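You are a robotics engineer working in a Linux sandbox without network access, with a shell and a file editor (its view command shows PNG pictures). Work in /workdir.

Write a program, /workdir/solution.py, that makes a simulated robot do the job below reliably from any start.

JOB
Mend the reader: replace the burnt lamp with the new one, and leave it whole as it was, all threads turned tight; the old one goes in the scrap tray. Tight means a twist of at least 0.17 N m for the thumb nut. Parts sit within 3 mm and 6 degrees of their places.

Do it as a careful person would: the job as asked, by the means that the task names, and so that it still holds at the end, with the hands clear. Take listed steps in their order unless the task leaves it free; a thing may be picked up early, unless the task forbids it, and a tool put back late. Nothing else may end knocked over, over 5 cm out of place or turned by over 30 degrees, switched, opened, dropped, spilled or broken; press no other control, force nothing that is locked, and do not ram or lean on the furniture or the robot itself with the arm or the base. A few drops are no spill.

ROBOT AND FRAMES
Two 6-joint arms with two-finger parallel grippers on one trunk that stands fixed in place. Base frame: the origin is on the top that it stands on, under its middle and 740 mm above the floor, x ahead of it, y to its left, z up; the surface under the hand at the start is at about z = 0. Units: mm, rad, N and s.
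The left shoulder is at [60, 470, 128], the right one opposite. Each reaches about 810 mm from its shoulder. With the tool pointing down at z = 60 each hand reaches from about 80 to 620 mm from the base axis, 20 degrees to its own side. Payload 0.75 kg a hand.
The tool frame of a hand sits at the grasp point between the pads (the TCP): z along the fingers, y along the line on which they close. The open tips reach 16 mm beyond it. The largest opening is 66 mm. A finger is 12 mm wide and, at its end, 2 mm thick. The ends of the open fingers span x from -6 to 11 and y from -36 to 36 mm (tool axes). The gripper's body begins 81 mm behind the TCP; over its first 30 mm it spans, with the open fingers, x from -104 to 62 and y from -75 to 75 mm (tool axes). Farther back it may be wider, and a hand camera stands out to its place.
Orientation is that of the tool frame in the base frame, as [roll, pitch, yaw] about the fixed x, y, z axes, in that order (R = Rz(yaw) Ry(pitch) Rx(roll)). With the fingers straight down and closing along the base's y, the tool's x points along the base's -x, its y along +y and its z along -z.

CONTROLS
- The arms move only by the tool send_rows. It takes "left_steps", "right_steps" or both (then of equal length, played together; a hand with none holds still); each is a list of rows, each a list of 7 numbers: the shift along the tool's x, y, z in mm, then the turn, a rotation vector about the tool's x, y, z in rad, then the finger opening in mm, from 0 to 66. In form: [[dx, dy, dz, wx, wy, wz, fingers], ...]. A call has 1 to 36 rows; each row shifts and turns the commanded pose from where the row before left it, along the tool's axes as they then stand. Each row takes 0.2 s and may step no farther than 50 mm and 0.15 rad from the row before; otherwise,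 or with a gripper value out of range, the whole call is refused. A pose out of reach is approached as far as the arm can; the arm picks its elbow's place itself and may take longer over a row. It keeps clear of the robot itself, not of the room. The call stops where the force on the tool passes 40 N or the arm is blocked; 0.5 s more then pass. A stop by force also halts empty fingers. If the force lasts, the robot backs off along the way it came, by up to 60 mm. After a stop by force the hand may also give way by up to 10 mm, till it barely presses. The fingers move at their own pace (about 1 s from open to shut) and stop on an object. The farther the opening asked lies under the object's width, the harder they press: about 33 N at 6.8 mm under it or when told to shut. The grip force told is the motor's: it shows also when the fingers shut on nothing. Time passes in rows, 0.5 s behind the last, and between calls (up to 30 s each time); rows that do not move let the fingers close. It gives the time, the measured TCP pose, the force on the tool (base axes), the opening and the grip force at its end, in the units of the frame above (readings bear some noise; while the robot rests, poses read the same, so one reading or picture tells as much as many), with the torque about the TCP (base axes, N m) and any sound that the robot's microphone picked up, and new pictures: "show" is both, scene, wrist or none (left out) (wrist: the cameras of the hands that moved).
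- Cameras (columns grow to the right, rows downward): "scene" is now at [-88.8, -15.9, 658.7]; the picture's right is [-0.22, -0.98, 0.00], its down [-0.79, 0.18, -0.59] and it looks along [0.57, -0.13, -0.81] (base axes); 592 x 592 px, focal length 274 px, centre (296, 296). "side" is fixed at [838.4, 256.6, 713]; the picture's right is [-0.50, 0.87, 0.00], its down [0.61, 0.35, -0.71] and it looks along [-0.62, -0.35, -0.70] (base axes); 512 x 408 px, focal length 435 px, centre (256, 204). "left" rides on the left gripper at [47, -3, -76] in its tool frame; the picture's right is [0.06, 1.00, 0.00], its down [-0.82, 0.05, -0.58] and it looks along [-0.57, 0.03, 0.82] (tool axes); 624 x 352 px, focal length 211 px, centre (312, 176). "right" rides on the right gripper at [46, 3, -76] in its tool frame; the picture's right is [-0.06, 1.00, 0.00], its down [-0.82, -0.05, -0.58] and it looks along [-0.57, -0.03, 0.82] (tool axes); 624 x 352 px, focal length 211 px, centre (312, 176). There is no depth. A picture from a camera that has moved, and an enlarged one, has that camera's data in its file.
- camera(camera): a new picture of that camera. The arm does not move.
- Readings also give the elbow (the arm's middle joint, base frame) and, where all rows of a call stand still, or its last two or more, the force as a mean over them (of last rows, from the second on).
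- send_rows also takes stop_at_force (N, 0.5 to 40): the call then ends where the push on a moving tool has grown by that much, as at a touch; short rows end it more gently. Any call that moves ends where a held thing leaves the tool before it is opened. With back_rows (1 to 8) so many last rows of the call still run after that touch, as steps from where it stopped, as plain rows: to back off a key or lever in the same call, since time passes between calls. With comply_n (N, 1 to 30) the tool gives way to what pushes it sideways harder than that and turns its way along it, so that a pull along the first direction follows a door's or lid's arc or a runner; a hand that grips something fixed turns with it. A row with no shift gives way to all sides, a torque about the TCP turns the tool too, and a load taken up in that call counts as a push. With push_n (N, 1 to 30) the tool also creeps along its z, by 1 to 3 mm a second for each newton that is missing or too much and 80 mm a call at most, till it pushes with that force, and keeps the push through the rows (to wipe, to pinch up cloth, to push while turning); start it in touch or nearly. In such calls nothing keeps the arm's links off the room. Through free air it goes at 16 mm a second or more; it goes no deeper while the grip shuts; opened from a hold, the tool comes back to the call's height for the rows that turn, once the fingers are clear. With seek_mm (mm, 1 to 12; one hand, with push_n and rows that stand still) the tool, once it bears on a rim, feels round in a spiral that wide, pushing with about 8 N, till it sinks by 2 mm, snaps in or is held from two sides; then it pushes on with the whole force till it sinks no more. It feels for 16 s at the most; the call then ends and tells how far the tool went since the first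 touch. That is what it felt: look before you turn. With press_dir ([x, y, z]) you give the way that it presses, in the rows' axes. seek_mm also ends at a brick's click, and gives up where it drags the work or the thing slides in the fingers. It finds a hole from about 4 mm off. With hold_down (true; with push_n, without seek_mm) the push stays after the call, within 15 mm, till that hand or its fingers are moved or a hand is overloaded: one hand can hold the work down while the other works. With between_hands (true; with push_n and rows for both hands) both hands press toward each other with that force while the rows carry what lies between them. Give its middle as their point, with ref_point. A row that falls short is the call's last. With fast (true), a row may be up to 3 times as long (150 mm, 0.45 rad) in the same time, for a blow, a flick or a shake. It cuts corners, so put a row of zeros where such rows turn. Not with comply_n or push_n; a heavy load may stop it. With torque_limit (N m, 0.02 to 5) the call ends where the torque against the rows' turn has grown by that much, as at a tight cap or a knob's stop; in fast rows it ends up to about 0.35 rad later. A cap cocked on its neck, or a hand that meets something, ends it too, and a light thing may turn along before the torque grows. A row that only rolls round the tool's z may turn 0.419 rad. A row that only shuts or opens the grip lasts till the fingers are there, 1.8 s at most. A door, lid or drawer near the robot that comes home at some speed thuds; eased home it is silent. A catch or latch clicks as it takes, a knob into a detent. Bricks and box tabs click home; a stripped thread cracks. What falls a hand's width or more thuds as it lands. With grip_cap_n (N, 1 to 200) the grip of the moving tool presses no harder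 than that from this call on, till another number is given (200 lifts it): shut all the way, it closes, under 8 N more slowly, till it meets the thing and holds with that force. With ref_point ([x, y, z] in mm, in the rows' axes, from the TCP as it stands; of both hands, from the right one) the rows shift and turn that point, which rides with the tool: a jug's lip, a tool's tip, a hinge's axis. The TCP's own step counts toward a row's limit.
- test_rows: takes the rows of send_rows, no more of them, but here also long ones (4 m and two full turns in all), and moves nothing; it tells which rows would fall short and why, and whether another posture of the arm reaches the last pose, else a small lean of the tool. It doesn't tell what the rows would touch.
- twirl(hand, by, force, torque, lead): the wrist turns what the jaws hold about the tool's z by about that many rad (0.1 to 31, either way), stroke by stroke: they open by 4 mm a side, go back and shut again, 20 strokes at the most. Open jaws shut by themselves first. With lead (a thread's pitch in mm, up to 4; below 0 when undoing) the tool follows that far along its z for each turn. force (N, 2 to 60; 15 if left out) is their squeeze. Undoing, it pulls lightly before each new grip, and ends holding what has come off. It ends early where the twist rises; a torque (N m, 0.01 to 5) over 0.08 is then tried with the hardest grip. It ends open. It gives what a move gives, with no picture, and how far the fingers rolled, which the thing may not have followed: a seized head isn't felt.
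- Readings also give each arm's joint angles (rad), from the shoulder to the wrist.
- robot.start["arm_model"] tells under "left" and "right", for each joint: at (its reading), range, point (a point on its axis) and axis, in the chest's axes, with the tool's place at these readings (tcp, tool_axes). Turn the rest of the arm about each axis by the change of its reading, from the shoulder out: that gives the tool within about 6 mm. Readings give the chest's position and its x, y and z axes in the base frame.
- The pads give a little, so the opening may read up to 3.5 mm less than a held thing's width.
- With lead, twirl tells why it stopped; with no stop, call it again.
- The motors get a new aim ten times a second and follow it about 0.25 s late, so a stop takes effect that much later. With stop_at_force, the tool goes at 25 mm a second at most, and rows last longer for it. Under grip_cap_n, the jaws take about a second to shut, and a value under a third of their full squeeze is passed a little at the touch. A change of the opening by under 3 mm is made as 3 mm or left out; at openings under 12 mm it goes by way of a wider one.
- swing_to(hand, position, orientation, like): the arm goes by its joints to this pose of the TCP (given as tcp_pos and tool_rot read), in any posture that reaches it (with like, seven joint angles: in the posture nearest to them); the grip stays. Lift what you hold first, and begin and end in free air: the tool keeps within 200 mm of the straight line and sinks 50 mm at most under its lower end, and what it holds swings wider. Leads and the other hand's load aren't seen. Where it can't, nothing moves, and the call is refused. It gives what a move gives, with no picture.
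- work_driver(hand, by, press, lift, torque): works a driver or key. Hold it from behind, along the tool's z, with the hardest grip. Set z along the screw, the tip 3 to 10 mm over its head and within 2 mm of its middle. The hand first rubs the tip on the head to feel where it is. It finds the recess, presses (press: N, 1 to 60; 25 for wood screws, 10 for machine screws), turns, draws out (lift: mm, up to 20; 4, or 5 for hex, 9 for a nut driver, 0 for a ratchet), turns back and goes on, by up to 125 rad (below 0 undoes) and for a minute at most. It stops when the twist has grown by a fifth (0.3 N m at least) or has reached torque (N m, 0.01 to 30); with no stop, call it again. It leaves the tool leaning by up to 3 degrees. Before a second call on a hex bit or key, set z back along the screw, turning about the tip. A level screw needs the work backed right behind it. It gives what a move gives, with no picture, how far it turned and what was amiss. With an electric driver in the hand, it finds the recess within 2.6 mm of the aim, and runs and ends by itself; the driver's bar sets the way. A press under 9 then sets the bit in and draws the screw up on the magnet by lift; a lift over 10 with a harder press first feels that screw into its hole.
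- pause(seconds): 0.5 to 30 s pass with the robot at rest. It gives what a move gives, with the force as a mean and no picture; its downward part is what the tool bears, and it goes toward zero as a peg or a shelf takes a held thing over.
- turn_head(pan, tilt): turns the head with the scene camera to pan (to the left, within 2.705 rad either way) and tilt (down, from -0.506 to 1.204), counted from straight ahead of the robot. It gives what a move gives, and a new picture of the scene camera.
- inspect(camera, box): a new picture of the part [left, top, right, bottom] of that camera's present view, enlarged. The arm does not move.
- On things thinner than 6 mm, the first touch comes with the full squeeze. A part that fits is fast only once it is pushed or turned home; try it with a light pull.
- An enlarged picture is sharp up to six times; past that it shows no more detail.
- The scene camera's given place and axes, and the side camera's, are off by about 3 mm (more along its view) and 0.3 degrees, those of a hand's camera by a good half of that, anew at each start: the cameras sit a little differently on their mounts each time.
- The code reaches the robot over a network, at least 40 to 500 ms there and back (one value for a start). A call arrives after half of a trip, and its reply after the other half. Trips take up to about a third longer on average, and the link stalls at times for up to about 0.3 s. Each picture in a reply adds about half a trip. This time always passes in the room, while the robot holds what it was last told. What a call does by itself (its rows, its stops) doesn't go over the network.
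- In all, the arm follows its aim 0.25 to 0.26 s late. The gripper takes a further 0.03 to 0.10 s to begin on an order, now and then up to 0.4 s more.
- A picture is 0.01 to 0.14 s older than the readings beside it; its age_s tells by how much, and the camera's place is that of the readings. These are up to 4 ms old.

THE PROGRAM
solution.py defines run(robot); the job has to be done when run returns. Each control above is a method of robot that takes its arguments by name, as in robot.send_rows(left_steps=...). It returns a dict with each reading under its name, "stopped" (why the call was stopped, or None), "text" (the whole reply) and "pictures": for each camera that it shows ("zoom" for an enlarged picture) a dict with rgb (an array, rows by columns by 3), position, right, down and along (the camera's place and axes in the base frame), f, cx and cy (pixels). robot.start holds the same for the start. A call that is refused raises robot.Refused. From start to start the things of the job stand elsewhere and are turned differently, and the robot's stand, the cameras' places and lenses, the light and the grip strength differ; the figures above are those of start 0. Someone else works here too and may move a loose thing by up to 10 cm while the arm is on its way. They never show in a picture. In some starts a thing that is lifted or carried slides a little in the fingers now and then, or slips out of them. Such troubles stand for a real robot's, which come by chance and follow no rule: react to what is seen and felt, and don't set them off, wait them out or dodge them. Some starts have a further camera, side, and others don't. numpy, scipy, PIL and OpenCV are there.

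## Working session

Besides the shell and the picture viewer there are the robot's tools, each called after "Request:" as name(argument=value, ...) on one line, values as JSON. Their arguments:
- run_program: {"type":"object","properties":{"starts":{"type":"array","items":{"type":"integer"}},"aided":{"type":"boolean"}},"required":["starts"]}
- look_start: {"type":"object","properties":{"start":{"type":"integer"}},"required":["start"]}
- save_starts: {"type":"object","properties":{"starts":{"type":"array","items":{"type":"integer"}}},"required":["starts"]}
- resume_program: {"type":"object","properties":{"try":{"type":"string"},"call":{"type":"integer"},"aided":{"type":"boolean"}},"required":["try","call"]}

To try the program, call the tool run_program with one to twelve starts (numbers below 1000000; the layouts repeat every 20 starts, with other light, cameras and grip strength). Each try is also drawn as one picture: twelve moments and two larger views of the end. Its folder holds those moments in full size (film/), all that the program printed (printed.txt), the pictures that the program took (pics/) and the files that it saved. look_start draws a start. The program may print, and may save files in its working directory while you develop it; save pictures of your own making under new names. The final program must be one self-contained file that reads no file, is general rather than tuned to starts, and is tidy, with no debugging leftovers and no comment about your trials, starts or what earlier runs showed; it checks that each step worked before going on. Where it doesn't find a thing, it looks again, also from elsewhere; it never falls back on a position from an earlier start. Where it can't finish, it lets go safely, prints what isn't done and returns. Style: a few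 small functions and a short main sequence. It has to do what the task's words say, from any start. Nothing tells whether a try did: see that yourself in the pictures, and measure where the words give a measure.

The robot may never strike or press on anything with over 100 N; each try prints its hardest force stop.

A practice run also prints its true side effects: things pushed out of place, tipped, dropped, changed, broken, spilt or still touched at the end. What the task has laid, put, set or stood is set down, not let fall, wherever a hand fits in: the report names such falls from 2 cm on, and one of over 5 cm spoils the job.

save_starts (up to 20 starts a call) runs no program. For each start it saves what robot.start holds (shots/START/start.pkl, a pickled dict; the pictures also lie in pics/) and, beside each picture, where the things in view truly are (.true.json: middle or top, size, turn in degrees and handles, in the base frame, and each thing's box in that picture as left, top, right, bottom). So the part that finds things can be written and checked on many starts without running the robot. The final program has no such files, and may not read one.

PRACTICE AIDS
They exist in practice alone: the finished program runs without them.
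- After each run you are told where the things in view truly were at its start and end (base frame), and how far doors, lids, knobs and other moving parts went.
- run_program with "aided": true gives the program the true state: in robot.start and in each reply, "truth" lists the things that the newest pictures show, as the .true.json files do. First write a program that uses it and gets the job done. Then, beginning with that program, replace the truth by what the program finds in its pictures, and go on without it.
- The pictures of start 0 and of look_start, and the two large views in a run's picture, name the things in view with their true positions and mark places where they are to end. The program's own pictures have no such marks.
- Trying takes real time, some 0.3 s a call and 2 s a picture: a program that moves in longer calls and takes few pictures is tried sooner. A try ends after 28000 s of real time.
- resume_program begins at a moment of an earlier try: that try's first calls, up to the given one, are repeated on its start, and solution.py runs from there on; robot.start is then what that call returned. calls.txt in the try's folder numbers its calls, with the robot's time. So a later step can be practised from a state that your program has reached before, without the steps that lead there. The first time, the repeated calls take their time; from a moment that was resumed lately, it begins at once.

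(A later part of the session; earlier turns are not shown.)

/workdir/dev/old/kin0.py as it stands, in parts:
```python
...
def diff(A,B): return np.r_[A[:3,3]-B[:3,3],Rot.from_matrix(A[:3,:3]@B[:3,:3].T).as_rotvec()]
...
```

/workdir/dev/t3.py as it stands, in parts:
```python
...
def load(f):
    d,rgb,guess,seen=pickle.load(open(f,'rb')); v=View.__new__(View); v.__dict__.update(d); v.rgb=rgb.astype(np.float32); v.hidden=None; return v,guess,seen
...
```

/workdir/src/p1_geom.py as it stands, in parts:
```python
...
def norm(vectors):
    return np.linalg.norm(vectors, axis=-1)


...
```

Request:
run_program(starts=[33,34,22,27,32,40,41,43,44,46,48,51], aided=true)

```text
start 33: the program ran to its end; ended at 2270 s after 1100 calls; force stops 0; side effects: none; picture: runs/034_start33/film.png
truly, at the start (base frame, mm): new lamp middle [183.0, -25.0, 6.0], turned 129.0 degrees; reader cover middle [280.0, 100.0, 81.0], turned -90.0 degrees; thumb nut middle [233.0, 147.0, 95.0], turned -90.0 degrees; thumb nut middle [327.0, 147.0, 95.0], turned -90.0 degrees; thumb nut middle [233.0, 53.0, 95.0], turned -90.0 degrees; thumb nut middle [327.0, 53.0, 95.0], turned -90.0 degrees; scrap top [370.0, -160.0, 4.0], turned -90.0 degrees; leaflet middle [456.0, 175.0, 133.0], turned -90.0 degrees; scrap tray middle [370.0, -160.0, 15.0], turned -90.0 degrees
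truly, at the end (base frame, mm): new lamp middle [280.0, 99.0, 64.0], turned 120.0 degrees; reader cover middle [281.0, 99.0, 81.0], turned -90.0 degrees; thumb nut middle [233.0, 147.0, 95.0], turned -180.0 degrees; thumb nut middle [327.0, 147.0, 95.0], turned -160.0 degrees; thumb nut middle [233.0, 53.0, 95.0], turned -152.0 degrees; thumb nut middle [327.0, 53.0, 95.0], turned -155.0 degrees; burnt lamp middle [382.0, -162.0, 10.0], turned -135.0 degrees; scrap top [370.0, -160.0, 4.0], turned -90.0 degrees; leaflet middle [456.0, 175.0, 133.0], turned -90.0 degrees; scrap tray middle [370.0, -160.0, 15.0], turned -90.0 degrees

start 34: the program ran to its end; ended at 2464 s after 1204 calls; force stops 0; side effects: none; picture: runs/034_start34/film.png
truly, at the start (base frame, mm): new lamp middle [211.0, -111.0, 6.0], turned -21.0 degrees; reader cover middle [280.0, 100.0, 81.0], turned -90.0 degrees; thumb nut middle [233.0, 147.0, 95.0], turned -90.0 degrees; thumb nut middle [327.0, 147.0, 95.0], turned -90.0 degrees; thumb nut middle [233.0, 53.0, 95.0], turned -90.0 degrees; thumb nut middle [327.0, 53.0, 95.0], turned -90.0 degrees; scrap top [351.0, -108.0, 4.0], turned -21.0 degrees; scrap tray middle [351.0, -108.0, 15.0], turned -21.0 degrees; leaflet middle [564.0, 101.0, 133.0], turned -91.0 degrees
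truly, at the end (base frame, mm): new lamp middle [280.0, 99.0, 64.0], turned -60.0 degrees; reader cover middle [281.0, 99.0, 81.0], turned -90.0 degrees; thumb nut middle [233.0, 147.0, 95.0], turned -158.0 degrees; thumb nut middle [327.0, 147.0, 95.0], turned -159.0 degrees; thumb nut middle [233.0, 53.0, 95.0], turned -166.0 degrees; thumb nut middle [327.0, 53.0, 95.0], turned -151.0 degrees; burnt lamp middle [351.0, -106.0, 10.0], turned -120.0 degrees; scrap top [351.0, -108.0, 4.0], turned -21.0 degrees; scrap tray middle [351.0, -108.0, 15.0], turned -21.0 degrees; leaflet middle [564.0, 101.0, 133.0], turned -91.0 degrees
Trouble: the cover slipped from the fingers.

start 22: the program ran to its end; ended at 2127 s after 1136 calls; force stops 0; side effects: none; picture: runs/034_start22/film.png
truly, at the start (base frame, mm): new lamp middle [373.0, 7.0, 6.0], turned 53.0 degrees; reader cover middle [280.0, 0.0, 81.0], turned -90.0 degrees; thumb nut middle [233.0, 47.0, 95.0], turned -90.0 degrees; thumb nut middle [327.0, 47.0, 95.0], turned -90.0 degrees; thumb nut middle [233.0, -47.0, 95.0], turned -90.0 degrees; thumb nut middle [327.0, -47.0, 95.0], turned -90.0 degrees; scrap top [378.0, -149.0, 4.0], turned 98.0 degrees; leaflet middle [559.0, 0.0, 133.0], turned -90.0 degrees; scrap tray middle [378.0, -149.0, 15.0], turned 98.0 degrees
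truly, at the end (base frame, mm): new lamp middle [280.0, -1.0, 64.0], turned -60.0 degrees; reader cover middle [280.0, -1.0, 81.0], turned -90.0 degrees; thumb nut middle [233.0, 47.0, 95.0], turned -165.0 degrees; thumb nut middle [327.0, 47.0, 95.0], turned -155.0 degrees; thumb nut middle [233.0, -47.0, 95.0], turned -167.0 degrees; thumb nut middle [327.0, -47.0, 95.0], turned -167.0 degrees; burnt lamp middle [380.0, -147.0, 10.0], turned -150.0 degrees; scrap top [378.0, -148.0, 4.0], turned 98.0 degrees; scrap tray middle [378.0, -148.0, 15.0], turned 98.0 degrees

start 27: the program ran to its end; ended at 2167 s after 1171 calls; force stops 0; side effects: none; picture: runs/034_start27/film.png
truly, at the start (base frame, mm): new lamp middle [128.0, 37.0, 6.0], turned 54.0 degrees; reader cover middle [280.0, 50.0, 81.0], turned -90.0 degrees; thumb nut middle [233.0, 97.0, 95.0], turned -90.0 degrees; thumb nut middle [327.0, 97.0, 95.0], turned -90.0 degrees; thumb nut middle [233.0, 3.0, 95.0], turned -90.0 degrees; thumb nut middle [327.0, 3.0, 95.0], turned -90.0 degrees; scrap top [194.0, -151.0, 4.0], turned 71.0 degrees; scrap tray middle [194.0, -151.0, 15.0], turned 71.0 degrees; leaflet middle [539.0, 2.0, 133.0], turned -88.0 degrees
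truly, at the end (base frame, mm): new lamp middle [280.0, 49.0, 64.0], turned 90.0 degrees; reader cover middle [280.0, 49.0, 81.0], turned -90.0 degrees; thumb nut middle [233.0, 97.0, 95.0], turned -150.0 degrees; thumb nut middle [327.0, 97.0, 95.0], turned -135.0 degrees; thumb nut middle [233.0, 3.0, 95.0], turned 26.0 degrees; thumb nut middle [327.0, 3.0, 95.0], turned 169.0 degrees; burnt lamp middle [196.0, -148.0, 10.0], turned 180.0 degrees; scrap top [194.0, -151.0, 4.0], turned 71.0 degrees; scrap tray middle [194.0, -151.0, 15.0], turned 71.0 degrees

start 32: the program ran to its end; ended at 2183 s after 1118 calls; force stops 0; side effects: none; picture: runs/034_start32/film.png
truly, at the start (base frame, mm): new lamp middle [324.0, 239.0, 6.0], turned 145.0 degrees; reader cover middle [330.0, 100.0, 81.0], turned -90.0 degrees; thumb nut middle [283.0, 147.0, 95.0], turned -90.0 degrees; thumb nut middle [377.0, 147.0, 95.0], turned -90.0 degrees; thumb nut middle [283.0, 53.0, 95.0], turned -90.0 degrees; thumb nut middle [377.0, 53.0, 95.0], turned -90.0 degrees; scrap top [420.0, -160.0, 4.0], turned -90.0 degrees; scrap tray middle [420.0, -160.0, 15.0], turned -90.0 degrees; leaflet middle [571.0, 137.0, 133.0], turned -91.0 degrees
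truly, at the end (base frame, mm): new lamp middle [330.0, 99.0, 64.0], turned -30.0 degrees; reader cover middle [330.0, 99.0, 81.0], turned -90.0 degrees; thumb nut middle [283.0, 147.0, 95.0], turned -154.0 degrees; thumb nut middle [377.0, 147.0, 95.0], turned -156.0 degrees; thumb nut middle [283.0, 53.0, 95.0], turned -156.0 degrees; thumb nut middle [377.0, 53.0, 95.0], turned -167.0 degrees; burnt lamp middle [421.0, -159.0, 10.0], turned -145.0 degrees; scrap top [420.0, -160.0, 4.0], turned -90.0 degrees; scrap tray middle [420.0, -160.0, 15.0], turned -90.0 degrees; leaflet middle [571.0, 137.0, 133.0], turned -91.0 degrees

start 40: the program ran to its end; ended at 2194 s after 1152 calls; force stops 0; side effects: none; picture: runs/034_start40/film.png
truly, at the start (base frame, mm): new lamp middle [137.0, -154.0, 6.0], turned 14.0 degrees; reader cover middle [330.0, 100.0, 81.0], turned -90.0 degrees; thumb nut middle [283.0, 147.0, 95.0], turned -90.0 degrees; thumb nut middle [377.0, 147.0, 95.0], turned -90.0 degrees; thumb nut middle [283.0, 53.0, 95.0], turned -90.0 degrees; thumb nut middle [377.0, 53.0, 95.0], turned -90.0 degrees; scrap top [420.0, -160.0, 4.0], turned -90.0 degrees; scrap tray middle [420.0, -160.0, 15.0], turned -90.0 degrees; leaflet middle [599.0, 60.0, 133.0], turned -92.0 degrees
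truly, at the end (base frame, mm): new lamp middle [331.0, 100.0, 64.0], turned 0.0 degrees; reader cover middle [330.0, 100.0, 81.0], turned -90.0 degrees; thumb nut middle [283.0, 147.0, 95.0], turned -168.0 degrees; thumb nut middle [377.0, 147.0, 95.0], turned -161.0 degrees; thumb nut middle [283.0, 53.0, 95.0], turned -160.0 degrees; thumb nut middle [377.0, 53.0, 95.0], turned -143.0 degrees; burnt lamp middle [428.0, -159.0, 10.0], turned -150.0 degrees; scrap top [420.0, -160.0, 4.0], turned -90.0 degrees; scrap tray middle [420.0, -160.0, 15.0], turned -90.0 degrees
Trouble: the cover slipped from the fingers.

start 41: the program ran to its end; ended at 1589 s after 753 calls; force stops 0; side effects: none; picture: runs/034_start41/film.png
truly, at the start (base frame, mm): new lamp middle [115.0, -112.0, 6.0], turned -85.0 degrees; reader cover middle [280.0, 100.0, 81.0], turned -90.0 degrees; thumb nut middle [233.0, 147.0, 95.0], turned -90.0 degrees; thumb nut middle [327.0, 147.0, 95.0], turned -90.0 degrees; thumb nut middle [233.0, 53.0, 95.0], turned -90.0 degrees; thumb nut middle [327.0, 53.0, 95.0], turned -90.0 degrees; scrap top [370.0, -160.0, 4.0], turned -90.0 degrees; scrap tray middle [370.0, -160.0, 15.0], turned -90.0 degrees; leaflet middle [532.0, 145.0, 133.0], turned -92.0 degrees
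truly, at the end (base frame, mm): new lamp middle [115.0, -112.0, 6.0], turned -85.0 degrees; diffuser ring middle [280.0, 100.0, 76.0], turned -90.0 degrees; reader cover middle [405.0, 193.0, 30.0], turned -92.0 degrees; thumb nut middle [277.0, 273.0, 8.0], turned 74.0 degrees; thumb nut middle [108.0, 162.0, 8.0], turned 39.0 degrees; thumb nut middle [127.0, 222.0, 8.0], turned 66.0 degrees; thumb nut middle [216.0, 271.0, 8.0], turned 78.0 degrees; burnt lamp middle [280.0, 100.0, 64.0], turned -90.0 degrees; scrap top [370.0, -160.0, 4.0], turned -90.0 degrees; scrap tray middle [370.0, -160.0, 15.0], turned -90.0 degrees; leaflet middle [536.0, 145.0, 133.0], turned -92.0 degrees
Trouble: the cover slipped from the fingers.
Trouble: the cover slipped from the fingers.
Trouble: the cover is nowhere to be seen.
Trouble: the cover is nowhere to be seen.
Trouble: the cover is nowhere to be seen.
FAILED Failed('gave up: take off the cover')

start 43: the program ran to its end; ended at 2046 s after 1014 calls; force stops 0; side effects: none; picture: runs/034_start43/film.png
truly, at the start (base frame, mm): new lamp middle [130.0, 16.0, 6.0], turned -138.0 degrees; reader cover middle [280.0, 100.0, 81.0], turned -90.0 degrees; thumb nut middle [233.0, 147.0, 95.0], turned -90.0 degrees; thumb nut middle [327.0, 147.0, 95.0], turned -90.0 degrees; thumb nut middle [233.0, 53.0, 95.0], turned -90.0 degrees; thumb nut middle [327.0, 53.0, 95.0], turned -90.0 degrees; scrap top [280.0, -198.0, 4.0], turned 157.0 degrees; leaflet middle [483.0, 101.0, 133.0], turned -89.0 degrees; scrap tray middle [280.0, -198.0, 15.0], turned 157.0 degrees
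truly, at the end (base frame, mm): new lamp middle [281.0, 100.0, 64.0], turned -90.0 degrees; diffuser ring middle [280.0, 100.0, 76.0], turned -90.0 degrees; reader cover middle [283.0, 484.0, 23.0], turned -44.0 degrees; thumb nut middle [271.0, 272.0, 8.0], turned 89.0 degrees; thumb nut middle [101.0, 160.0, 8.0], turned 39.0 degrees; thumb nut middle [141.0, 242.0, 8.0], turned 51.0 degrees; thumb nut middle [212.0, 272.0, 8.0], turned 80.0 degrees; burnt lamp middle [281.0, -196.0, 10.0], turned -103.0 degrees; scrap top [280.0, -198.0, 4.0], turned 157.0 degrees; scrap tray middle [280.0, -198.0, 15.0], turned 157.0 degrees; leaflet middle [483.0, 101.0, 133.0], turned -89.0 degrees
Trouble: the cover is not where it was.
Trouble: the cover is nowhere to be seen.
Trouble: the cover is nowhere to be seen.
Trouble: the cover is nowhere to be seen.
Trouble: the cover is nowhere to be seen.
FAILED Failed('gave up: put on the cover')

start 44: the program ran to its end; ended at 2174 s after 1148 calls; force stops 0; side effects: none; picture: runs/034_start44/film.png
truly, at the start (base frame, mm): new lamp middle [231.0, -73.0, 6.0], turned 88.0 degrees; reader cover middle [330.0, 50.0, 81.0], turned -90.0 degrees; thumb nut middle [283.0, 97.0, 95.0], turned -90.0 degrees; thumb nut middle [377.0, 97.0, 95.0], turned -90.0 degrees; thumb nut middle [283.0, 3.0, 95.0], turned -90.0 degrees; thumb nut middle [377.0, 3.0, 95.0], turned -90.0 degrees; scrap top [413.0, -128.0, 4.0], turned 172.0 degrees; scrap tray middle [413.0, -128.0, 15.0], turned 172.0 degrees; leaflet middle [608.0, 32.0, 133.0], turned -88.0 degrees
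truly, at the end (base frame, mm): new lamp middle [330.0, 49.0, 64.0], turned 60.0 degrees; reader cover middle [331.0, 49.0, 81.0], turned -90.0 degrees; thumb nut middle [283.0, 97.0, 95.0], turned -158.0 degrees; thumb nut middle [377.0, 97.0, 95.0], turned -175.0 degrees; thumb nut middle [283.0, 3.0, 95.0], turned -149.0 degrees; thumb nut middle [377.0, 3.0, 95.0], turned 98.0 degrees; burnt lamp middle [415.0, -116.0, 10.0], turned -105.0 degrees; scrap top [413.0, -128.0, 4.0], turned 172.0 degrees; scrap tray middle [413.0, -128.0, 15.0], turned 172.0 degrees

start 46: the program ran to its end; ended at 1827 s after 969 calls; force stops 0; side effects: none; picture: runs/034_start46/film.png
truly, at the start (base frame, mm): new lamp middle [164.0, -62.0, 6.0], turned 50.0 degrees; reader cover middle [330.0, 50.0, 81.0], turned -90.0 degrees; thumb nut middle [283.0, 97.0, 95.0], turned -90.0 degrees; thumb nut middle [377.0, 97.0, 95.0], turned -90.0 degrees; thumb nut middle [283.0, 3.0, 95.0], turned -90.0 degrees; thumb nut middle [377.0, 3.0, 95.0], turned -90.0 degrees; scrap top [416.0, -154.0, 4.0], turned 124.0 degrees; scrap tray middle [416.0, -154.0, 15.0], turned 124.0 degrees; leaflet middle [609.0, 50.0, 133.0], turned -90.0 degrees
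truly, at the end (base frame, mm): new lamp middle [330.0, 50.0, 64.0], turned 30.0 degrees; reader cover middle [330.0, 50.0, 81.0], turned -90.0 degrees; thumb nut middle [283.0, 97.0, 95.0], turned -158.0 degrees; thumb nut middle [262.0, 219.0, 8.0], turned 88.0 degrees; thumb nut middle [172.0, 161.0, 8.0], turned 57.0 degrees; thumb nut middle [332.0, 219.0, 8.0], turned 60.0 degrees; burnt lamp middle [422.0, -151.0, 10.0], turned -151.0 degrees; scrap top [416.0, -154.0, 4.0], turned 124.0 degrees; scrap tray middle [416.0, -154.0, 15.0], turned 124.0 degrees
Trouble: the burnt lamp is not where it was.
Trouble: the left arm does not reach [377.   0. 129.].
Trouble: the left arm does not reach [377.   0. 130.].
Trouble: the left arm does not reach [377.   1. 128.].
Trouble: the left arm does not reach [377.   2. 130.].
Trouble: the left arm does not reach [377.   1. 128.].
FAILED Failed('gave up: screw on the thumb nut 2')

start 48: the program ran to its end; ended at 2336 s after 1120 calls; force stops 0; side effects: none; picture: runs/034_start48/film.png
truly, at the start (base frame, mm): new lamp middle [97.0, 23.0, 6.0], turned 145.0 degrees; reader cover middle [280.0, 100.0, 81.0], turned -90.0 degrees; thumb nut middle [233.0, 147.0, 95.0], turned -90.0 degrees; thumb nut middle [327.0, 147.0, 95.0], turned -90.0 degrees; thumb nut middle [233.0, 53.0, 95.0], turned -90.0 degrees; thumb nut middle [327.0, 53.0, 95.0], turned -90.0 degrees; scrap top [370.0, -160.0, 4.0], turned -90.0 degrees; scrap tray middle [370.0, -160.0, 15.0], turned -90.0 degrees; leaflet middle [556.0, 167.0, 133.0], turned -88.0 degrees
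truly, at the end (base frame, mm): new lamp middle [280.0, 99.0, 64.0], turned 30.0 degrees; reader cover middle [281.0, 100.0, 81.0], turned -90.0 degrees; thumb nut middle [233.0, 147.0, 95.0], turned -166.0 degrees; thumb nut middle [327.0, 147.0, 95.0], turned -145.0 degrees; thumb nut middle [233.0, 53.0, 95.0], turned -167.0 degrees; thumb nut middle [327.0, 53.0, 95.0], turned -159.0 degrees; burnt lamp middle [369.0, -159.0, 10.0], turned -120.0 degrees; scrap top [370.0, -160.0, 4.0], turned -90.0 degrees; scrap tray middle [370.0, -160.0, 15.0], turned -90.0 degrees; leaflet middle [556.0, 167.0, 133.0], turned -88.0 degrees

start 51: the program ran to its end; ended at 2529 s after 1135 calls; force stops 0; side effects: none; picture: runs/034_start51/film.png
truly, at the start (base frame, mm): new lamp middle [205.0, 0.0, 6.0], turned 173.0 degrees; reader cover middle [330.0, 50.0, 81.0], turned -90.0 degrees; thumb nut middle [283.0, 97.0, 95.0], turned -90.0 degrees; thumb nut middle [377.0, 97.0, 95.0], turned -90.0 degrees; thumb nut middle [283.0, 3.0, 95.0], turned -90.0 degrees; thumb nut middle [377.0, 3.0, 95.0], turned -90.0 degrees; scrap top [285.0, -161.0, 4.0], turned -19.0 degrees; scrap tray middle [285.0, -161.0, 15.0], turned -19.0 degrees; leaflet middle [583.0, 177.0, 133.0], turned -90.0 degrees
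truly, at the end (base frame, mm): new lamp middle [330.0, 50.0, 64.0], turned 30.0 degrees; reader cover middle [331.0, 49.0, 81.0], turned -90.0 degrees; thumb nut middle [283.0, 97.0, 95.0], turned -161.0 degrees; thumb nut middle [377.0, 97.0, 95.0], turned -146.0 degrees; thumb nut middle [283.0, 3.0, 95.0], turned -170.0 degrees; thumb nut middle [377.0, 3.0, 95.0], turned -153.0 degrees; burnt lamp middle [288.0, -149.0, 10.0], turned -105.0 degrees; scrap top [285.0, -161.0, 4.0], turned -19.0 degrees; scrap tray middle [285.0, -161.0, 15.0], turned -19.0 degrees; leaflet middle [583.0, 177.0, 133.0], turned -90.0 degrees
```

```bash
cd /workdir && for s in 34 40 41; do echo "=== $s"; n=$(grep -n "slipped" runs/034_start$s/log.txt | head -1 | cut -d: -f1); sed -n $((n-7)),$((n+1))p runs/034_start$s/log.txt | cut -c1-220;  c=$(sed -n ${n}p runs/034_start$s/log.txt | sed 's/^\[\([0-9]*\)\].*/\1/'); grep -A3 "^\[$((c-3))\]" runs/034_start$s/trace.txt | cut -c1-250 | sed 's/ q \[[^]]*\]//; s/stic.*//'; done
```

```text
=== 34
[397]   look cover [278.8 101.5  58.5] yaw 0.1 tilt [0. 0.] TRUE [280.0, 100.0, 81.0] yaw -90.0 tilt 0 est-true [-1.2  1.5  0.5]
[399]   go left [278.8 101.5 128.5] yaw -59.9 tilt [-0.  0.] 1.5 calls 2 miss [ 0.1 -0.1  1. ] [-0.1 -0.1  0. ] t=832.2
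[400]    fit share 0.90 score 0.83 [278.5 100.8  58.9] yaw 0.0 tilt [-0.1  0.2] pic 400
[400]   look cover [278.5 100.8  58.9] yaw 0.0 tilt [0. 0.] TRUE [280.0, 100.0, 81.0] yaw -90.0 tilt 0 est-true [-1.5  0.8  0.9]
[402]   go left [278.5 100.8 108.4] yaw -60.0 tilt [-0.  0.] 1 calls 2 miss [-0.4 -0.6  0.2] [-0.1 -0.   0. ] t=836.3
[403]   t=837.8 grip left [278.7 101.  108.2] yaw -60.0 tilt [-0.  0.] F [0.1, -0.4, 0.0] T [0.14, 0.23, -0.03] w 49.5 33.0 
[404]       note: stopped in row 8 (left hand): the held thing left the tool; the commanded pose is now the measured one
[404]    !! go Failed('the cover slipped from the fingers')
[404]   !! pick Failed('the cover slipped from the fingers')
[401] t=834.5 left rows 5 tool [279.3 101.1 109.5] yaw -60.0 tilt [ 0.  -0.1] aim-q [ 1.9 -0.4  4.6  0.4 -5.7  1.5] F [-0.4, 1.0, 0.0] tw -0.02 w 65.4 0.1 
[402] t=836.3 left rows 5 tool [278.8 101.4 108.1] yaw -60.0 tilt [ 0.  -0.1] aim-q [ 1.2  0.2 -1.2  0.5  0.1  0.6] F [-1.2, 3.3, -1.5] tw 0.0 w 65.4 0.2 
[403] t=837.8 left rows 2 tool [278.7 101.  108.2] yaw -60.0 tilt [-0.  0.] aim-q [ 0.3  0.8 -1.3  0.4  1.9  0.1] F [0.1, -0.4, 0.0] tw -0.03 w 49.5 33.0 
[404] t=840.6 left rows 14 tool [279.8 101.  146.6] yaw -60.0 tilt [-0.5  0.7] aim-q [  0.  -10.3  -7.3   0.    0.    0. ] F [-2.1, 2.5, -0.8] tw -0.04 w 0.0 22.7 
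=== 40
[398]   look cover [333.3  98.4  58.2] yaw -0.3 tilt [0. 0.] TRUE [330.0, 100.0, 81.0] yaw -90.0 tilt 0 est-true [ 3.3 -1.6  0.2]
[399]   go left [333.3  98.4 128.2] yaw -60.3 tilt [-0.  0.] 1.5 calls 1 miss [ 0.2 -0.1  1.6] [-0.2 -0.1  0. ] t=793.7
[400]    fit share 0.91 score 0.81 [333.2  98.7  58.4] yaw -0.2 tilt [-0.2 -0.1] pic 400
[400]   look cover [333.2  98.7  58.4] yaw -0.2 tilt [0. 0.] TRUE [330.0, 100.0, 81.0] yaw -90.0 tilt 0 est-true [ 3.2 -1.3  0.4]
[401]   go left [333.2  98.7 107.9] yaw -60.2 tilt [-0.  0.] 1 calls 1 miss [-0.6  0.5  0.1] [ 0.1  0.2 -0.2] t=795.7
[402]   t=797.1 grip left [332.9  99.  107.8] yaw -60.0 tilt [ 0.  -0.1] F [-0.3, 1.0, 0.1] T [0.15, 0.16, 0.0] w 49.4 32.9 
[403]       note: stopped in row 6 (left hand): the held thing left the tool; the commanded pose is now the measured one
[403]    !! go Failed('the cover slipped from the fingers')
[403]   !! pick Failed('the cover slipped from the fingers')
=== 41
[396]   look cover [283.1  98.2  58.1] yaw -0.1 tilt [0. 0.] TRUE [280.0, 100.0, 81.0] yaw -90.0 tilt 0 est-true [ 3.1 -1.8  0.1]
[397]   go left [283.1  98.2 128.1] yaw -60.1 tilt [-0.  0.] 1.5 calls 1 miss [-0.8  0.   2.1] [-0.2 -0.1  0. ] t=754.9
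[398]    fit share 0.91 score 0.84 [283.1  98.   58.2] yaw -0.0 tilt [-0.2 -0. ] pic 398
[398]   look cover [283.1  98.   58.2] yaw -0.0 tilt [0. 0.] TRUE [280.0, 100.0, 81.0] yaw -90.0 tilt 0 est-true [ 3.1 -2.   0.2]
[399]   go left [283.1  98.  107.7] yaw -60.0 tilt [-0.  0.] 1 calls 1 miss [ 0.3 -0.3 -0.1] [-0.1 -0.1 -0. ] t=756.6
[400]   t=758.3 grip left [283.1  97.9 107.9] yaw -60.0 tilt [0.  0.1] F [1.5, -2.0, 1.4] T [0.16, 0.24, 0.0] w 49.3 32.3 
[401]       note: stopped in row 9 (left hand): the held thing left the tool; the commanded pose is now the measured one
[401]    !! go Failed('the cover slipped from the fingers')
[401]   !! pick Failed('the cover slipped from the fingers')
```

```bash
cd /workdir && for d in runs/033_* runs/034_*; do awk '/===== 5/,/===== 6/' $d/log.txt | grep " grip " | head -2 | sed "s|^|${d#runs/} |; s/\[[0-9]*\] *t=[0-9.]* grip//; s/F \[[^]]*\]//"; done; grep -A7 "^\[401\]" runs/034_start41/trace.txt | cut -c1-200 | head -3; sed -n '/===== 5/,$p' runs/034_start41/log.txt | grep -v " go \|fit share" | cut -c1-200 | sed -n 6,40p
```

```text
033_start22  left [277.2   3.3 108.4] yaw -59.8 tilt [-0.1  0.2]  T [0.08, -0.16, 0.04] w 49.4 32.7 
033_start25  left [281.1  46.7 107.2] yaw -60.2 tilt [-0.1  0.1]  T [-0.04, -0.13, 0.03] w 49.4 33.1 
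033_start29  left [277.3  95.2 107.9] yaw -60.6 tilt [-0.   0.1]  T [0.25, -0.17, 0.06] w 49.4 33.0 
033_start32  left [333.2 100.  108.2] yaw -60.0 tilt [-0. -0.]  T [-0.06, -0.2, 0.04] w 49.3 32.6 
033_start33  left [276.2 100.8 108.3] yaw -60.1 tilt [-0.2  0. ]  T [-0.2, -0.17, -0.02] w 49.5 33.0 
033_start35  left [280.2 100.4 107.5] yaw -59.8 tilt [-0.  -0.1]  T [0.09, -0.21, 0.07] w 49.4 33.0 
033_start36  left [280.6  43.5 108.1] yaw -60.2 tilt [-0.1  0. ]  T [0.19, -0.14, 0.07] w 49.4 32.9 
033_start37  left [327.2  95.1 107. ] yaw -60.0 tilt [-0.1 -0. ]  T [0.02, -0.21, 0.07] w 49.4 32.4 
033_start38  left [233.5  50.9 109. ] yaw -74.8 tilt [-0.1  0.1]  T [0.22, 0.15, -0.02] w 47.9 33.1 
033_start39  left [281.6  93.6 107.8] yaw -60.0 tilt [-0.1 -0. ]  T [0.36, -0.16, 0.04] w 49.5 32.9 
034_start22  left [277.1   4.6 108.2] yaw -59.8 tilt [ 0.1 -0. ]  T [-0.03, 0.21, -0.05] w 49.4 32.4 
034_start27  left [283.3  47.  108.9] yaw -60.1 tilt [0.1 0.1]  T [0.29, -0.13, 0.07] w 49.3 33.0 
034_start32  left [333.3 100.3 107.6] yaw -60.3 tilt [-0.  0.]  T [0.11, 0.08, -0.03] w 49.3 32.4 
034_start33  left [276.1 100.7 106.8] yaw -60.2 tilt [ 0. -0.]  T [0.26, -0.15, 0.01] w 49.5 33.2 
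034_start34  left [278.7 101.  108.2] yaw -60.0 tilt [-0.  0.]  T [0.14, 0.23, -0.03] w 49.5 33.0 
034_start34  left [278.9 101.  107.8] yaw -59.9 tilt [-0.1 -0.1]  T [0.34, -0.19, 0.12] w 49.5 33.4 
034_start40  left [332.9  99.  107.8] yaw -60.0 tilt [ 0.  -0.1]  T [0.15, 0.16, 0.0] w 49.4 32.9 
034_start40  left [333.8  98.2 107.8] yaw -60.3 tilt [-0.1  0.1]  T [0.11, 0.28, 0.05] w 49.4 33.0 
034_start41  left [283.1  97.9 107.9] yaw -60.0 tilt [0.  0.1]  T [0.16, 0.24, 0.0] w 49.3 32.3 
034_start41  left [283.9  97.5 108.4] yaw -60.3 tilt [-0.2  0.2]  T [-0.24, 0.12, -0.01] w 49.3 33.1 
034_start43  left [278.7  98.5 108. ] yaw -60.0 tilt [-0.1 -0.1]  T [0.19, -0.12, 0.08] w 49.5 33.3 
034_start44  left [336.2  48.9 107.5] yaw -60.2 tilt [-0.1 -0.2]  T [0.07, 0.2, -0.03] w 49.4 33.1 
034_start46  left [327.8  49.5 107. ] yaw -60.2 tilt [ 0.1 -0.1]  T [0.16, 0.16, 0.0] w 49.5 33.0 
034_start48  left [275.9 101.  108.4] yaw -60.1 tilt [ 0.  -0.1]  T [0.11, 0.18, 0.01] w 49.3 32.6 
034_start51  left [327.   48.5 108.5] yaw -59.8 tilt [-0.   0.3]  T [-0.07, -0.19, -0.01] w 49.4 33.0 
[401] t=761.0 left rows 14 tool [284.   96.7 149.4] yaw -60.1 tilt [-0.4  0.5] q [ 1.024  0.268  1.477 -0.006  1.404 -0.005] aim-q [  0.  -10.3  -7.1   0.    0.    0. ] F [-1.8, 2.4, -1.7] tw 0.01 w 0
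[402] t=762.6 left rows 5 tool [284.1  96.8 146.2] yaw -60.1 tilt [-0.2  0.4] q [ 1.023  0.272  1.482 -0.004  1.398 -0.006] aim-q [ 1.2 -3.9 -5.2 -1.9  6.   1.4] F [-1.5, 1.5, 1.0] tw 0.01 w 0.0 22.7 
[403] t=764.0 left rows 2 tool [284.3  97.  146. ] yaw -60.1 tilt [-0.3  0.4] q [ 1.024  0.272  1.483 -0.006  1.397 -0.006] aim-q [ 0.9 -3.9 -5.9  0.1  6.5  0.8] F [-1.1, 1.1, 2.0] tw -0.01 w 20.1 0.0
[400]   t=758.3 grip left [283.1  97.9 107.9] yaw -60.0 tilt [0.  0.1] F [1.5, -2.0, 1.4] T [0.16, 0.24, 0.0] w 49.3 32.3 
[401]       note: stopped in row 9 (left hand): the held thing left the tool; the commanded pose is now the measured one
[401]   !! pick Failed('the cover slipped from the fingers')
[401]  !! fetch Failed('the cover slipped from the fingers')
[401] > recover _ 
[405]  > seek _ cover [284.3  96.5  99.7] yaw -0.1 tilt [0. 0.] 
[405]   > seek_from_above _ cover 1.05 
[411]  > empty_hands _ 
[411] > fetch _ cover [283.6  98.8  59. ] yaw -0.1 tilt [0. 0.] 
[411]  > pick _ left cover _ 
[415]   look cover [283.4  98.9  58.2] yaw -0.1 tilt [0. 0.] TRUE [281.0, 101.0, 81.0] yaw -90.0 tilt 0 est-true [ 2.4 -2.1  0.2]
[420]   look cover [283.7  98.6  58.4] yaw -0.1 tilt [0. 0.] TRUE [281.0, 101.0, 81.0] yaw -90.0 tilt 0 est-true [ 2.7 -2.4  0.4]
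[423]   t=797.2 grip left [283.9  97.5 108.4] yaw -60.3 tilt [-0.2  0.2] F [-1.4, 0.8, 0.8] T [-0.24, 0.12, -0.01] w 49.3 33.1 
[424] > put_down _ left 
[426]      note: stopped in row 8 (left hand): the held thing left the tool; the commanded pose is now the measured one
[426]  !! put_down Failed('the cover slipped from the fingers')
[426] > recover _ 
[430]  > seek _ cover [301.9 272.9 124.8] yaw 26.3 tilt [0. 0.] 
[430]   > seek_from_above _ cover 1.05 
[435]   > seek_by_hand _ cover [301.91 272.91 124.85] 
[482]   > seek_from_above _ cover 1.20 
[487]   > seek_by_hand _ cover [301.91 272.91 124.85] 
[533]   !! seek Failed('the cover is nowhere to be seen')
[533]  !! recover Failed('the cover is nowhere to be seen')
[533] > recover _ 
[537]  > seek _ cover [301.9 272.9 124.8] yaw 26.3 tilt [0. 0.] 
[537]   > seek_from_above _ cover 1.05 
[542]   > seek_by_hand _ cover [301.91 272.91 124.85] 
[588]   > seek_from_above _ cover 1.20 
[593]   > seek_by_hand _ cover [301.91 272.91 124.85] 
[640]   !! seek Failed('the cover is nowhere to be seen')
[640]  !! recover Failed('the cover is nowhere to be seen')
[640] > recover _ 
[644]  > seek _ cover [301.9 272.9 124.8] yaw 26.3 tilt [0. 0.] 
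[644]   > seek_from_above _ cover 1.05 
```

```bash
cd /workdir && grep -A5 "^\[42[2]\]" runs/034_start41/trace.txt | cut -c1-250 | sed 's/ q \[[^]]*\]//; s/stic.*//'; grep -n "^ *42[3-7]\|^ *40[01]" runs/034_start41/calls.txt | cut -c1-300; ls runs/034_start41/pics | sed -n '/^4[0-4]/p' | grep png | tr '\n' ' '; ls runs/034_start43/pics | grep png | tail -3; sed -n '/===== 10/,$p' runs/034_start43/log.txt | grep -v " go " | cut -c1-200 | head -20
```

```text
[422] t=795.5 left rows 5 tool [284.4  97.9 108.4] yaw -60.3 tilt [-0.3  0.2] aim-q [-0.2  1.1 -0.1  2.   4.9  1.1] F [1.1, -2.1, 0.4] tw -0.06 w 65.4 0.0 
[423] t=797.2 left rows 2 tool [283.9  97.5 108.4] yaw -60.3 tilt [-0.2  0.2] aim-q [-1.3 -0.5  2.2  0.2  0.9  0.1] F [-1.4, 0.8, 0.8] tw -0.01 w 49.3 33.1 
[424] t=800.6 left rows 14 tool [284.8  95.6 160.8] yaw -60.2 tilt [-0.6  1. ] aim-q [-0.4  5.4  5.  -0.3  5.7 -0.6] F [2.8, -4.6, -1.1] tw 0.04 w 49.3 32.8 
[425] t=802.4 left rows 5 tool [284.2  95.  170.8] yaw -60.2 tilt [-0.6  1.2] aim-q [-0.9  2.2  3.6 -2.1 -2.8 -1.4] F [1.1, -2.0, -2.5] tw 0.05 w 49.3 32.9 
[426] t=805.0 left rows 15 tool [301.4 272.5 174.9] yaw -33.8 tilt [-1.6  0.6] aim-q [ 0.  -7.4 -7.1  0.   0.   0. ] F [0.5, -0.1, 0.9] tw -0.07 w 0.0 23.1 
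[427] t=806.6 left rows 5 tool [300.5 272.1 173.7] yaw -33.8 tilt [-1.4  0.8] aim-q [-0.1 -0.5 -3.4 -4.3  2.2  0.7] F [0.2, -0.6, 4.0] tw 0.06 w 0.0 22.8 
400:400 758.3 s send_rows
401:401 761.0 s send_rows
423:423 797.2 s send_rows
424:424 800.6 s send_rows
425:425 802.4 s send_rows
426:426 805.0 s send_rows
427:427 806.6 s send_rows
440_zoom.png 444_zoom.png 446_zoom.png 990_zoom.png
995_right.png
996_zoom.png
[601] ===== 10 put on the cover
[601] > install _ cover 6.28 
[601]  > fetch _ cover [278.1  98.3  58. ] yaw -0.1 tilt [0. 0.] _ 
[601]   > pick _ left cover _ 
[605]     fit share 0.20 score 0.15 [330.3 426.2   1.1] yaw 27.8 tilt [-0.  -0.1] pic 605
[605]     !! look Failed('the cover is not where it was')
[605]    !! pick Failed('the cover is not where it was')
[605]   !! fetch Failed('the cover is not where it was')
[605]  !! install Failed('the cover is not where it was')
[605] > recover _ 
[609]  > seek _ cover [300.5 400.6   0.6] yaw 44.6 tilt [0. 0.] 
[609]   > seek_from_above _ cover 1.05 
[614]    fit share 0.43 score 0.48 [263.   95.4  58.5] yaw -0.1 tilt [-0.2  0.2] pic 614
[614]   > seek_by_hand _ cover [300.49 400.55   0.55] 
[618]    fit share 0.27 score 0.29 [255.6 455.   -3. ] yaw 45.8 tilt [-0.  -0.5] pic 618
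[622]    fit share 0.26 score 0.41 [268.1  85.   61.7] yaw 57.5 tilt [-0.  -0.3] pic 622
[627]    fit share 0.26 score 0.18 [160.6 282.5   0.5] yaw 70.4 tilt [-0.4  0.7] pic 627
[633]    fit share 0.23 score 0.38 [258.4  90.7  58.6] yaw 19.6 tilt [-0.2 -1. ] pic 633
[639]    fit share 0.29 score 0.23 [309.  149.9  59. ] yaw 11.9 tilt [-0.4 -0.5] pic 639
[645]    fit share 0.23 score 0.37 [277.5  83.4  57.6] yaw 37.3 tilt [-0.1 -0.8] pic 645
```

View /workdir/runs/034_start41/film.png

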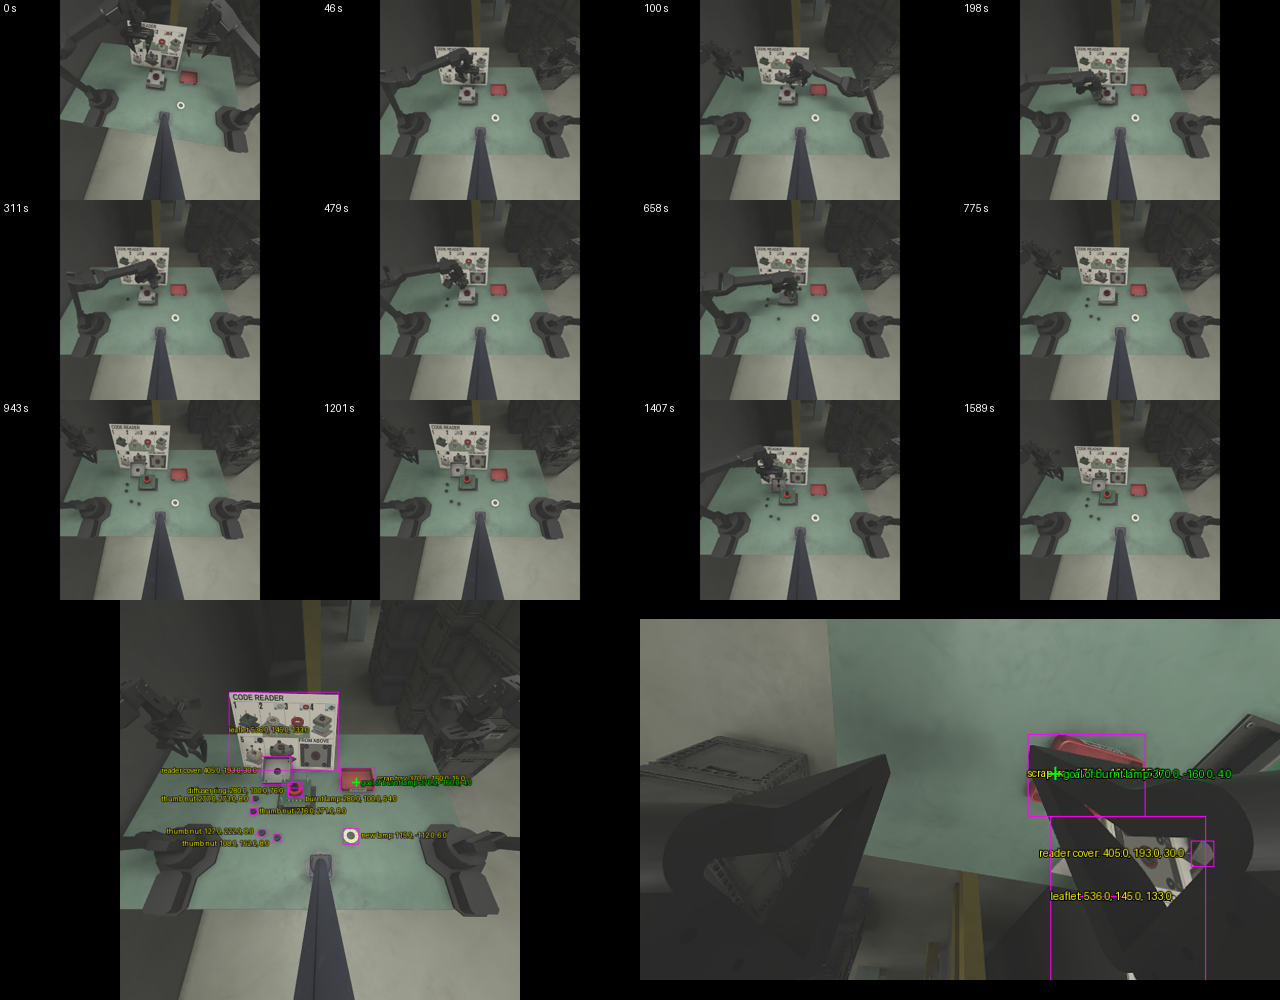

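```bash
cd /workdir && cat > /tmp/t4.py <<'EOF'
import re,glob,numpy as np
for f in sorted(glob.glob('runs/034*/trace.txt')):
    R=[]
    for l in open(f):
        m=re.match(r'\[(\d+)\] t=\S+ (\w+) rows \d+ tool \[(.*?)\].*? q \[(.*?)\]',l)
        R.append((float(m[4].split()[2]),int(m[1]),m[2],m[3]))
    R.sort(); print(f[9:16],R[0],'n<0.3:',sum(r[0]<0.3 for r in R),'n<0.4:',sum(r[0]<0.4 for r in R))
EOF
python3 /tmp/t4.py; awk '/===== 2 /,/===== 3 /' runs/034_start46/log.txt | tail -12 | cut -c1-170; awk '/===== 12 /,/===== 13 /' runs/034_start51/log.txt | sed -n '14,34p' | cut -c1-170; python3 - <<'EOF'
import pickle,numpy as np
s=pickle.load(open('/workdir/shots/6/start.pkl','rb'))
m=s['arm_model']['left']; print(m['range']); p=np.array(m['point']); print(np.linalg.norm(np.diff(p,axis=0),axis=1).round(1))
EOF
```

```text
start22 (0.49, 519, 'left', '372.7  10.9  83.1') n<0.3: 0 n<0.4: 0
start27 (0.516, 46, 'right', '232.4  39.9 168.2') n<0.3: 0 n<0.4: 0
start32 (0.65, 3, 'right', '284.5 -36.2 249.9') n<0.3: 0 n<0.4: 0
start33 (0.555, 468, 'left', '248.2 -47.  139.8') n<0.3: 0 n<0.4: 0
start34 (0.649, 35, 'right', '248.5  19.6 198.8') n<0.3: 0 n<0.4: 0
start40 (0.661, 36, 'right', '287.1   2.5 197.7') n<0.3: 0 n<0.4: 0
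start41 (0.658, 35, 'right', '251.9  17.6 198.7') n<0.3: 0 n<0.4: 0
start43 (0.616, 462, 'left', '188.5 -66.4 140.7') n<0.3: 0 n<0.4: 0
start44 (0.408, 794, 'left', '382.4   1.2 135. ') n<0.3: 0 n<0.4: 0
start46 (0.322, 155, 'left', '376.    1.8 125. ') n<0.3: 0 n<0.4: 5
start48 (0.644, 34, 'right', '237.1   0.1 237.6') n<0.3: 0 n<0.4: 0
start51 (0.333, 222, 'left', '372.    3.6 124.8') n<0.3: 0 n<0.4: 14
[220] > put_down _ left 
[221]  go left [367.3  14.9 137.6] yaw -55.0 tilt [ 0.3 -0.6] None calls 1 miss [ 0.6 -0.8  1. ] [-0.2 -0.3 -0.1] t=437.9
[222]  go left [389.7 220.4 137.6] yaw -39.9 tilt [ 0.1 -0.1] None calls 1 miss [-0.1 -0.4 -0.9] [ 0.2  0.1 -0.2] t=440.8
[223]  go left [389.7 220.4  63.3] yaw -39.9 tilt [ 0.1 -0.1] None calls 1 miss [ 1.1 -0.6  5.5] [-0.3 -0.5 -0.1] t=442.9
[224]  go left [389.7 220.4  32.3] yaw -39.9 tilt [ 0.1 -0.1] 3 calls 1 miss [ 1.8 -1.5  1.4] [-0.3 -0.5  0.1] t=444.9
[232]  t=457.8 lowered -1.3 calls 8 left [390.3 219.3  17.1] yaw -39.9 tilt [0.  0.3] F [0.4, 0.3, 13.3] T [0.11, 0.21, 0.0] w 23.8 32.6 
[235]  go left [389.9 218.6  36. ] yaw -39.8 tilt [0.2 0.4] None calls 1 miss [-1.7  1.4 -5.9] [ 0.6  0.5 -0.1] t=462.6
[236]  go left [391.6 217.1  76.9] yaw -39.7 tilt [-0.3  1. ] None calls 1 miss [ 0.8  0.2 -2.6] [ 0.2  0.1 -0.1] t=464.5
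[237]   fit share 0.80 score 0.74 [389.6 219.5  -0.3] yaw 15.0 tilt [ 0.1 -0.2] pic 237
[237]  look thumb nut 2 [389.6 219.5  -0.3] yaw 15.0 tilt [0. 0.] TRUE [391.0, 220.0, 8.0] yaw 84.0 tilt 0 est-true [-1.4 -0.5 -0.8]
[237] STATE 3 t 464.5
[237] ===== 3 take off the thumb nut 3
[754]   go left [250.2 218.9  36.4] yaw -45.0 tilt [ 0.1 -0.1] None calls 1 miss [-0.6  0.8  0. ] [-0.  -0.1 -0. ] t=1691.0
[755] go left [250.8 218.1 148.2] yaw -45.0 tilt [ 0.2 -0.1] None calls 1 miss [-1.4  2.2 -1.1] [ 0.1  0.2 -0.2] t=1693.6
[756] go left [365.5  15.1 148.2] yaw 110.0 tilt [-0.1  0.1] None calls 1 miss [ 1.8 -1.2 -0.6] [-0.2 -0.   0.3] t=1701.2
[757] go left [367.2  12.5 140.2] yaw 110.0 tilt [-0.1  0.1] None calls 1 miss [ 1.9 -0.1  1.3] [-0.2 -0.3  0.1] t=1703.2
[758] fit share 0.57 score 0.53 [-1.3  0.7 22.2] yaw -60.0 tilt [-0.2  0. ] pic 758
[758] load thumb nut 2 0.5652173913043478 held [-1.27  0.7  22.21] change [-1.02  0.4   1.04] [ 0. -0.  0.] TRUE [370.0, 13.0, 124.0] yaw -124.0 tilt 0 est-true [-5.1 -0.
[760] go left [374.4   2.1 129.2] yaw 110.0 tilt [-0.1  0.1] 1.2 calls 2 miss [-0.5  0.   0.9] [ 0.1  0.2 -0.1] t=1708.3
[776] go left [374.4   2.1 125.2] yaw 110.0 tilt [-0.1  0.1] 0.7 calls 16 miss [ 0.8 -1.  -2.7] [-0.2 -0.1 -0. ] t=1741.4
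[783] t=1755.6 lowered -0.2 calls 7 left [373.2   2.8 116.1] yaw 109.9 tilt [-0.2  0.3] F [-4.3, 3.9, -1.1] T [-0.11, 0.15, -0.04] w 23.8 33.1 
[784] roll -5.81 q6 -2.893 twist 0.11 z 115.1 w 23.5 
[787] comes_off False z 115.1 [(np.float64(-0.0), -1.7), (np.float64(0.0), -13.6), (np.float64(-0.1), 1.7)]
[790] go left [373.3   3.  117.1] yaw 137.9 tilt [ 0. -0.] None calls 1 miss [ 0.1 -0.2  1.9] [ 0.5  0.1 -0.1] t=1774.5
[793] go left [373.3   3.  114.1] yaw 109.4 tilt [ 0. -0.] 1.3 calls 2 miss [-0.1  1.2 -0.3] [0.6 0.5 0.1] t=1782.5
[794] t=1784.2 grip left [372.8   4.1 115.5] yaw 109.4 tilt [-0.1  0. ] F [-6.1, 7.8, -0.2] T [0.02, -0.05, 0.04] w 23.8 33.2 
[796] roll -5.79 q6 -2.887 twist 0.11 z 114.2 w 23.5 
[799] go left [373.3   3.  116.2] yaw 138.2 tilt [ 0. -0.] None calls 1 miss [ 0.7 -0.9 -3. ] [ 0.3  0.2 -0. ] t=1796.0
[802] go left [373.3   3.  113.2] yaw 109.4 tilt [ 0. -0.] 1.3 calls 2 miss [-0.3 -0.3 -0.8] [ 0.2  0.2 -0.3] t=1804.0
[803] t=1805.8 grip left [373.3   2.6 111.6] yaw 109.7 tilt [-0.2  0.2] F [7.1, -9.9, 2.4] T [0.05, 0.07, -0.01] w 23.8 33.1 
[805] roll -5.80 q6 -2.892 twist 0.13 z 111.1 w 23.8 
[808] go left [373.3   3.  115.2] yaw 138.1 tilt [ 0. -0.] None calls 1 miss [-0.5 -2.1 -1.3] [-0.1  0.2 -0.2] t=1818.5
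[811] go left [373.3   3.  112.2] yaw 109.2 tilt [ 0. -0.] 1.3 calls 2 miss [-0.6  0.3  0.8] [ 0.4  0.2 -0.2] t=1826.6
[[-3.05433, 3.05433], [-1.81514, 1.22173], [0.0, 0.0], [0.03491, 3.10669], [-3.05433, 3.05433], [-1.8326, 2.19911], [-3.05433, 3.05433]]
[ 48.    0.  305.9 200.  100.  104.8]
```

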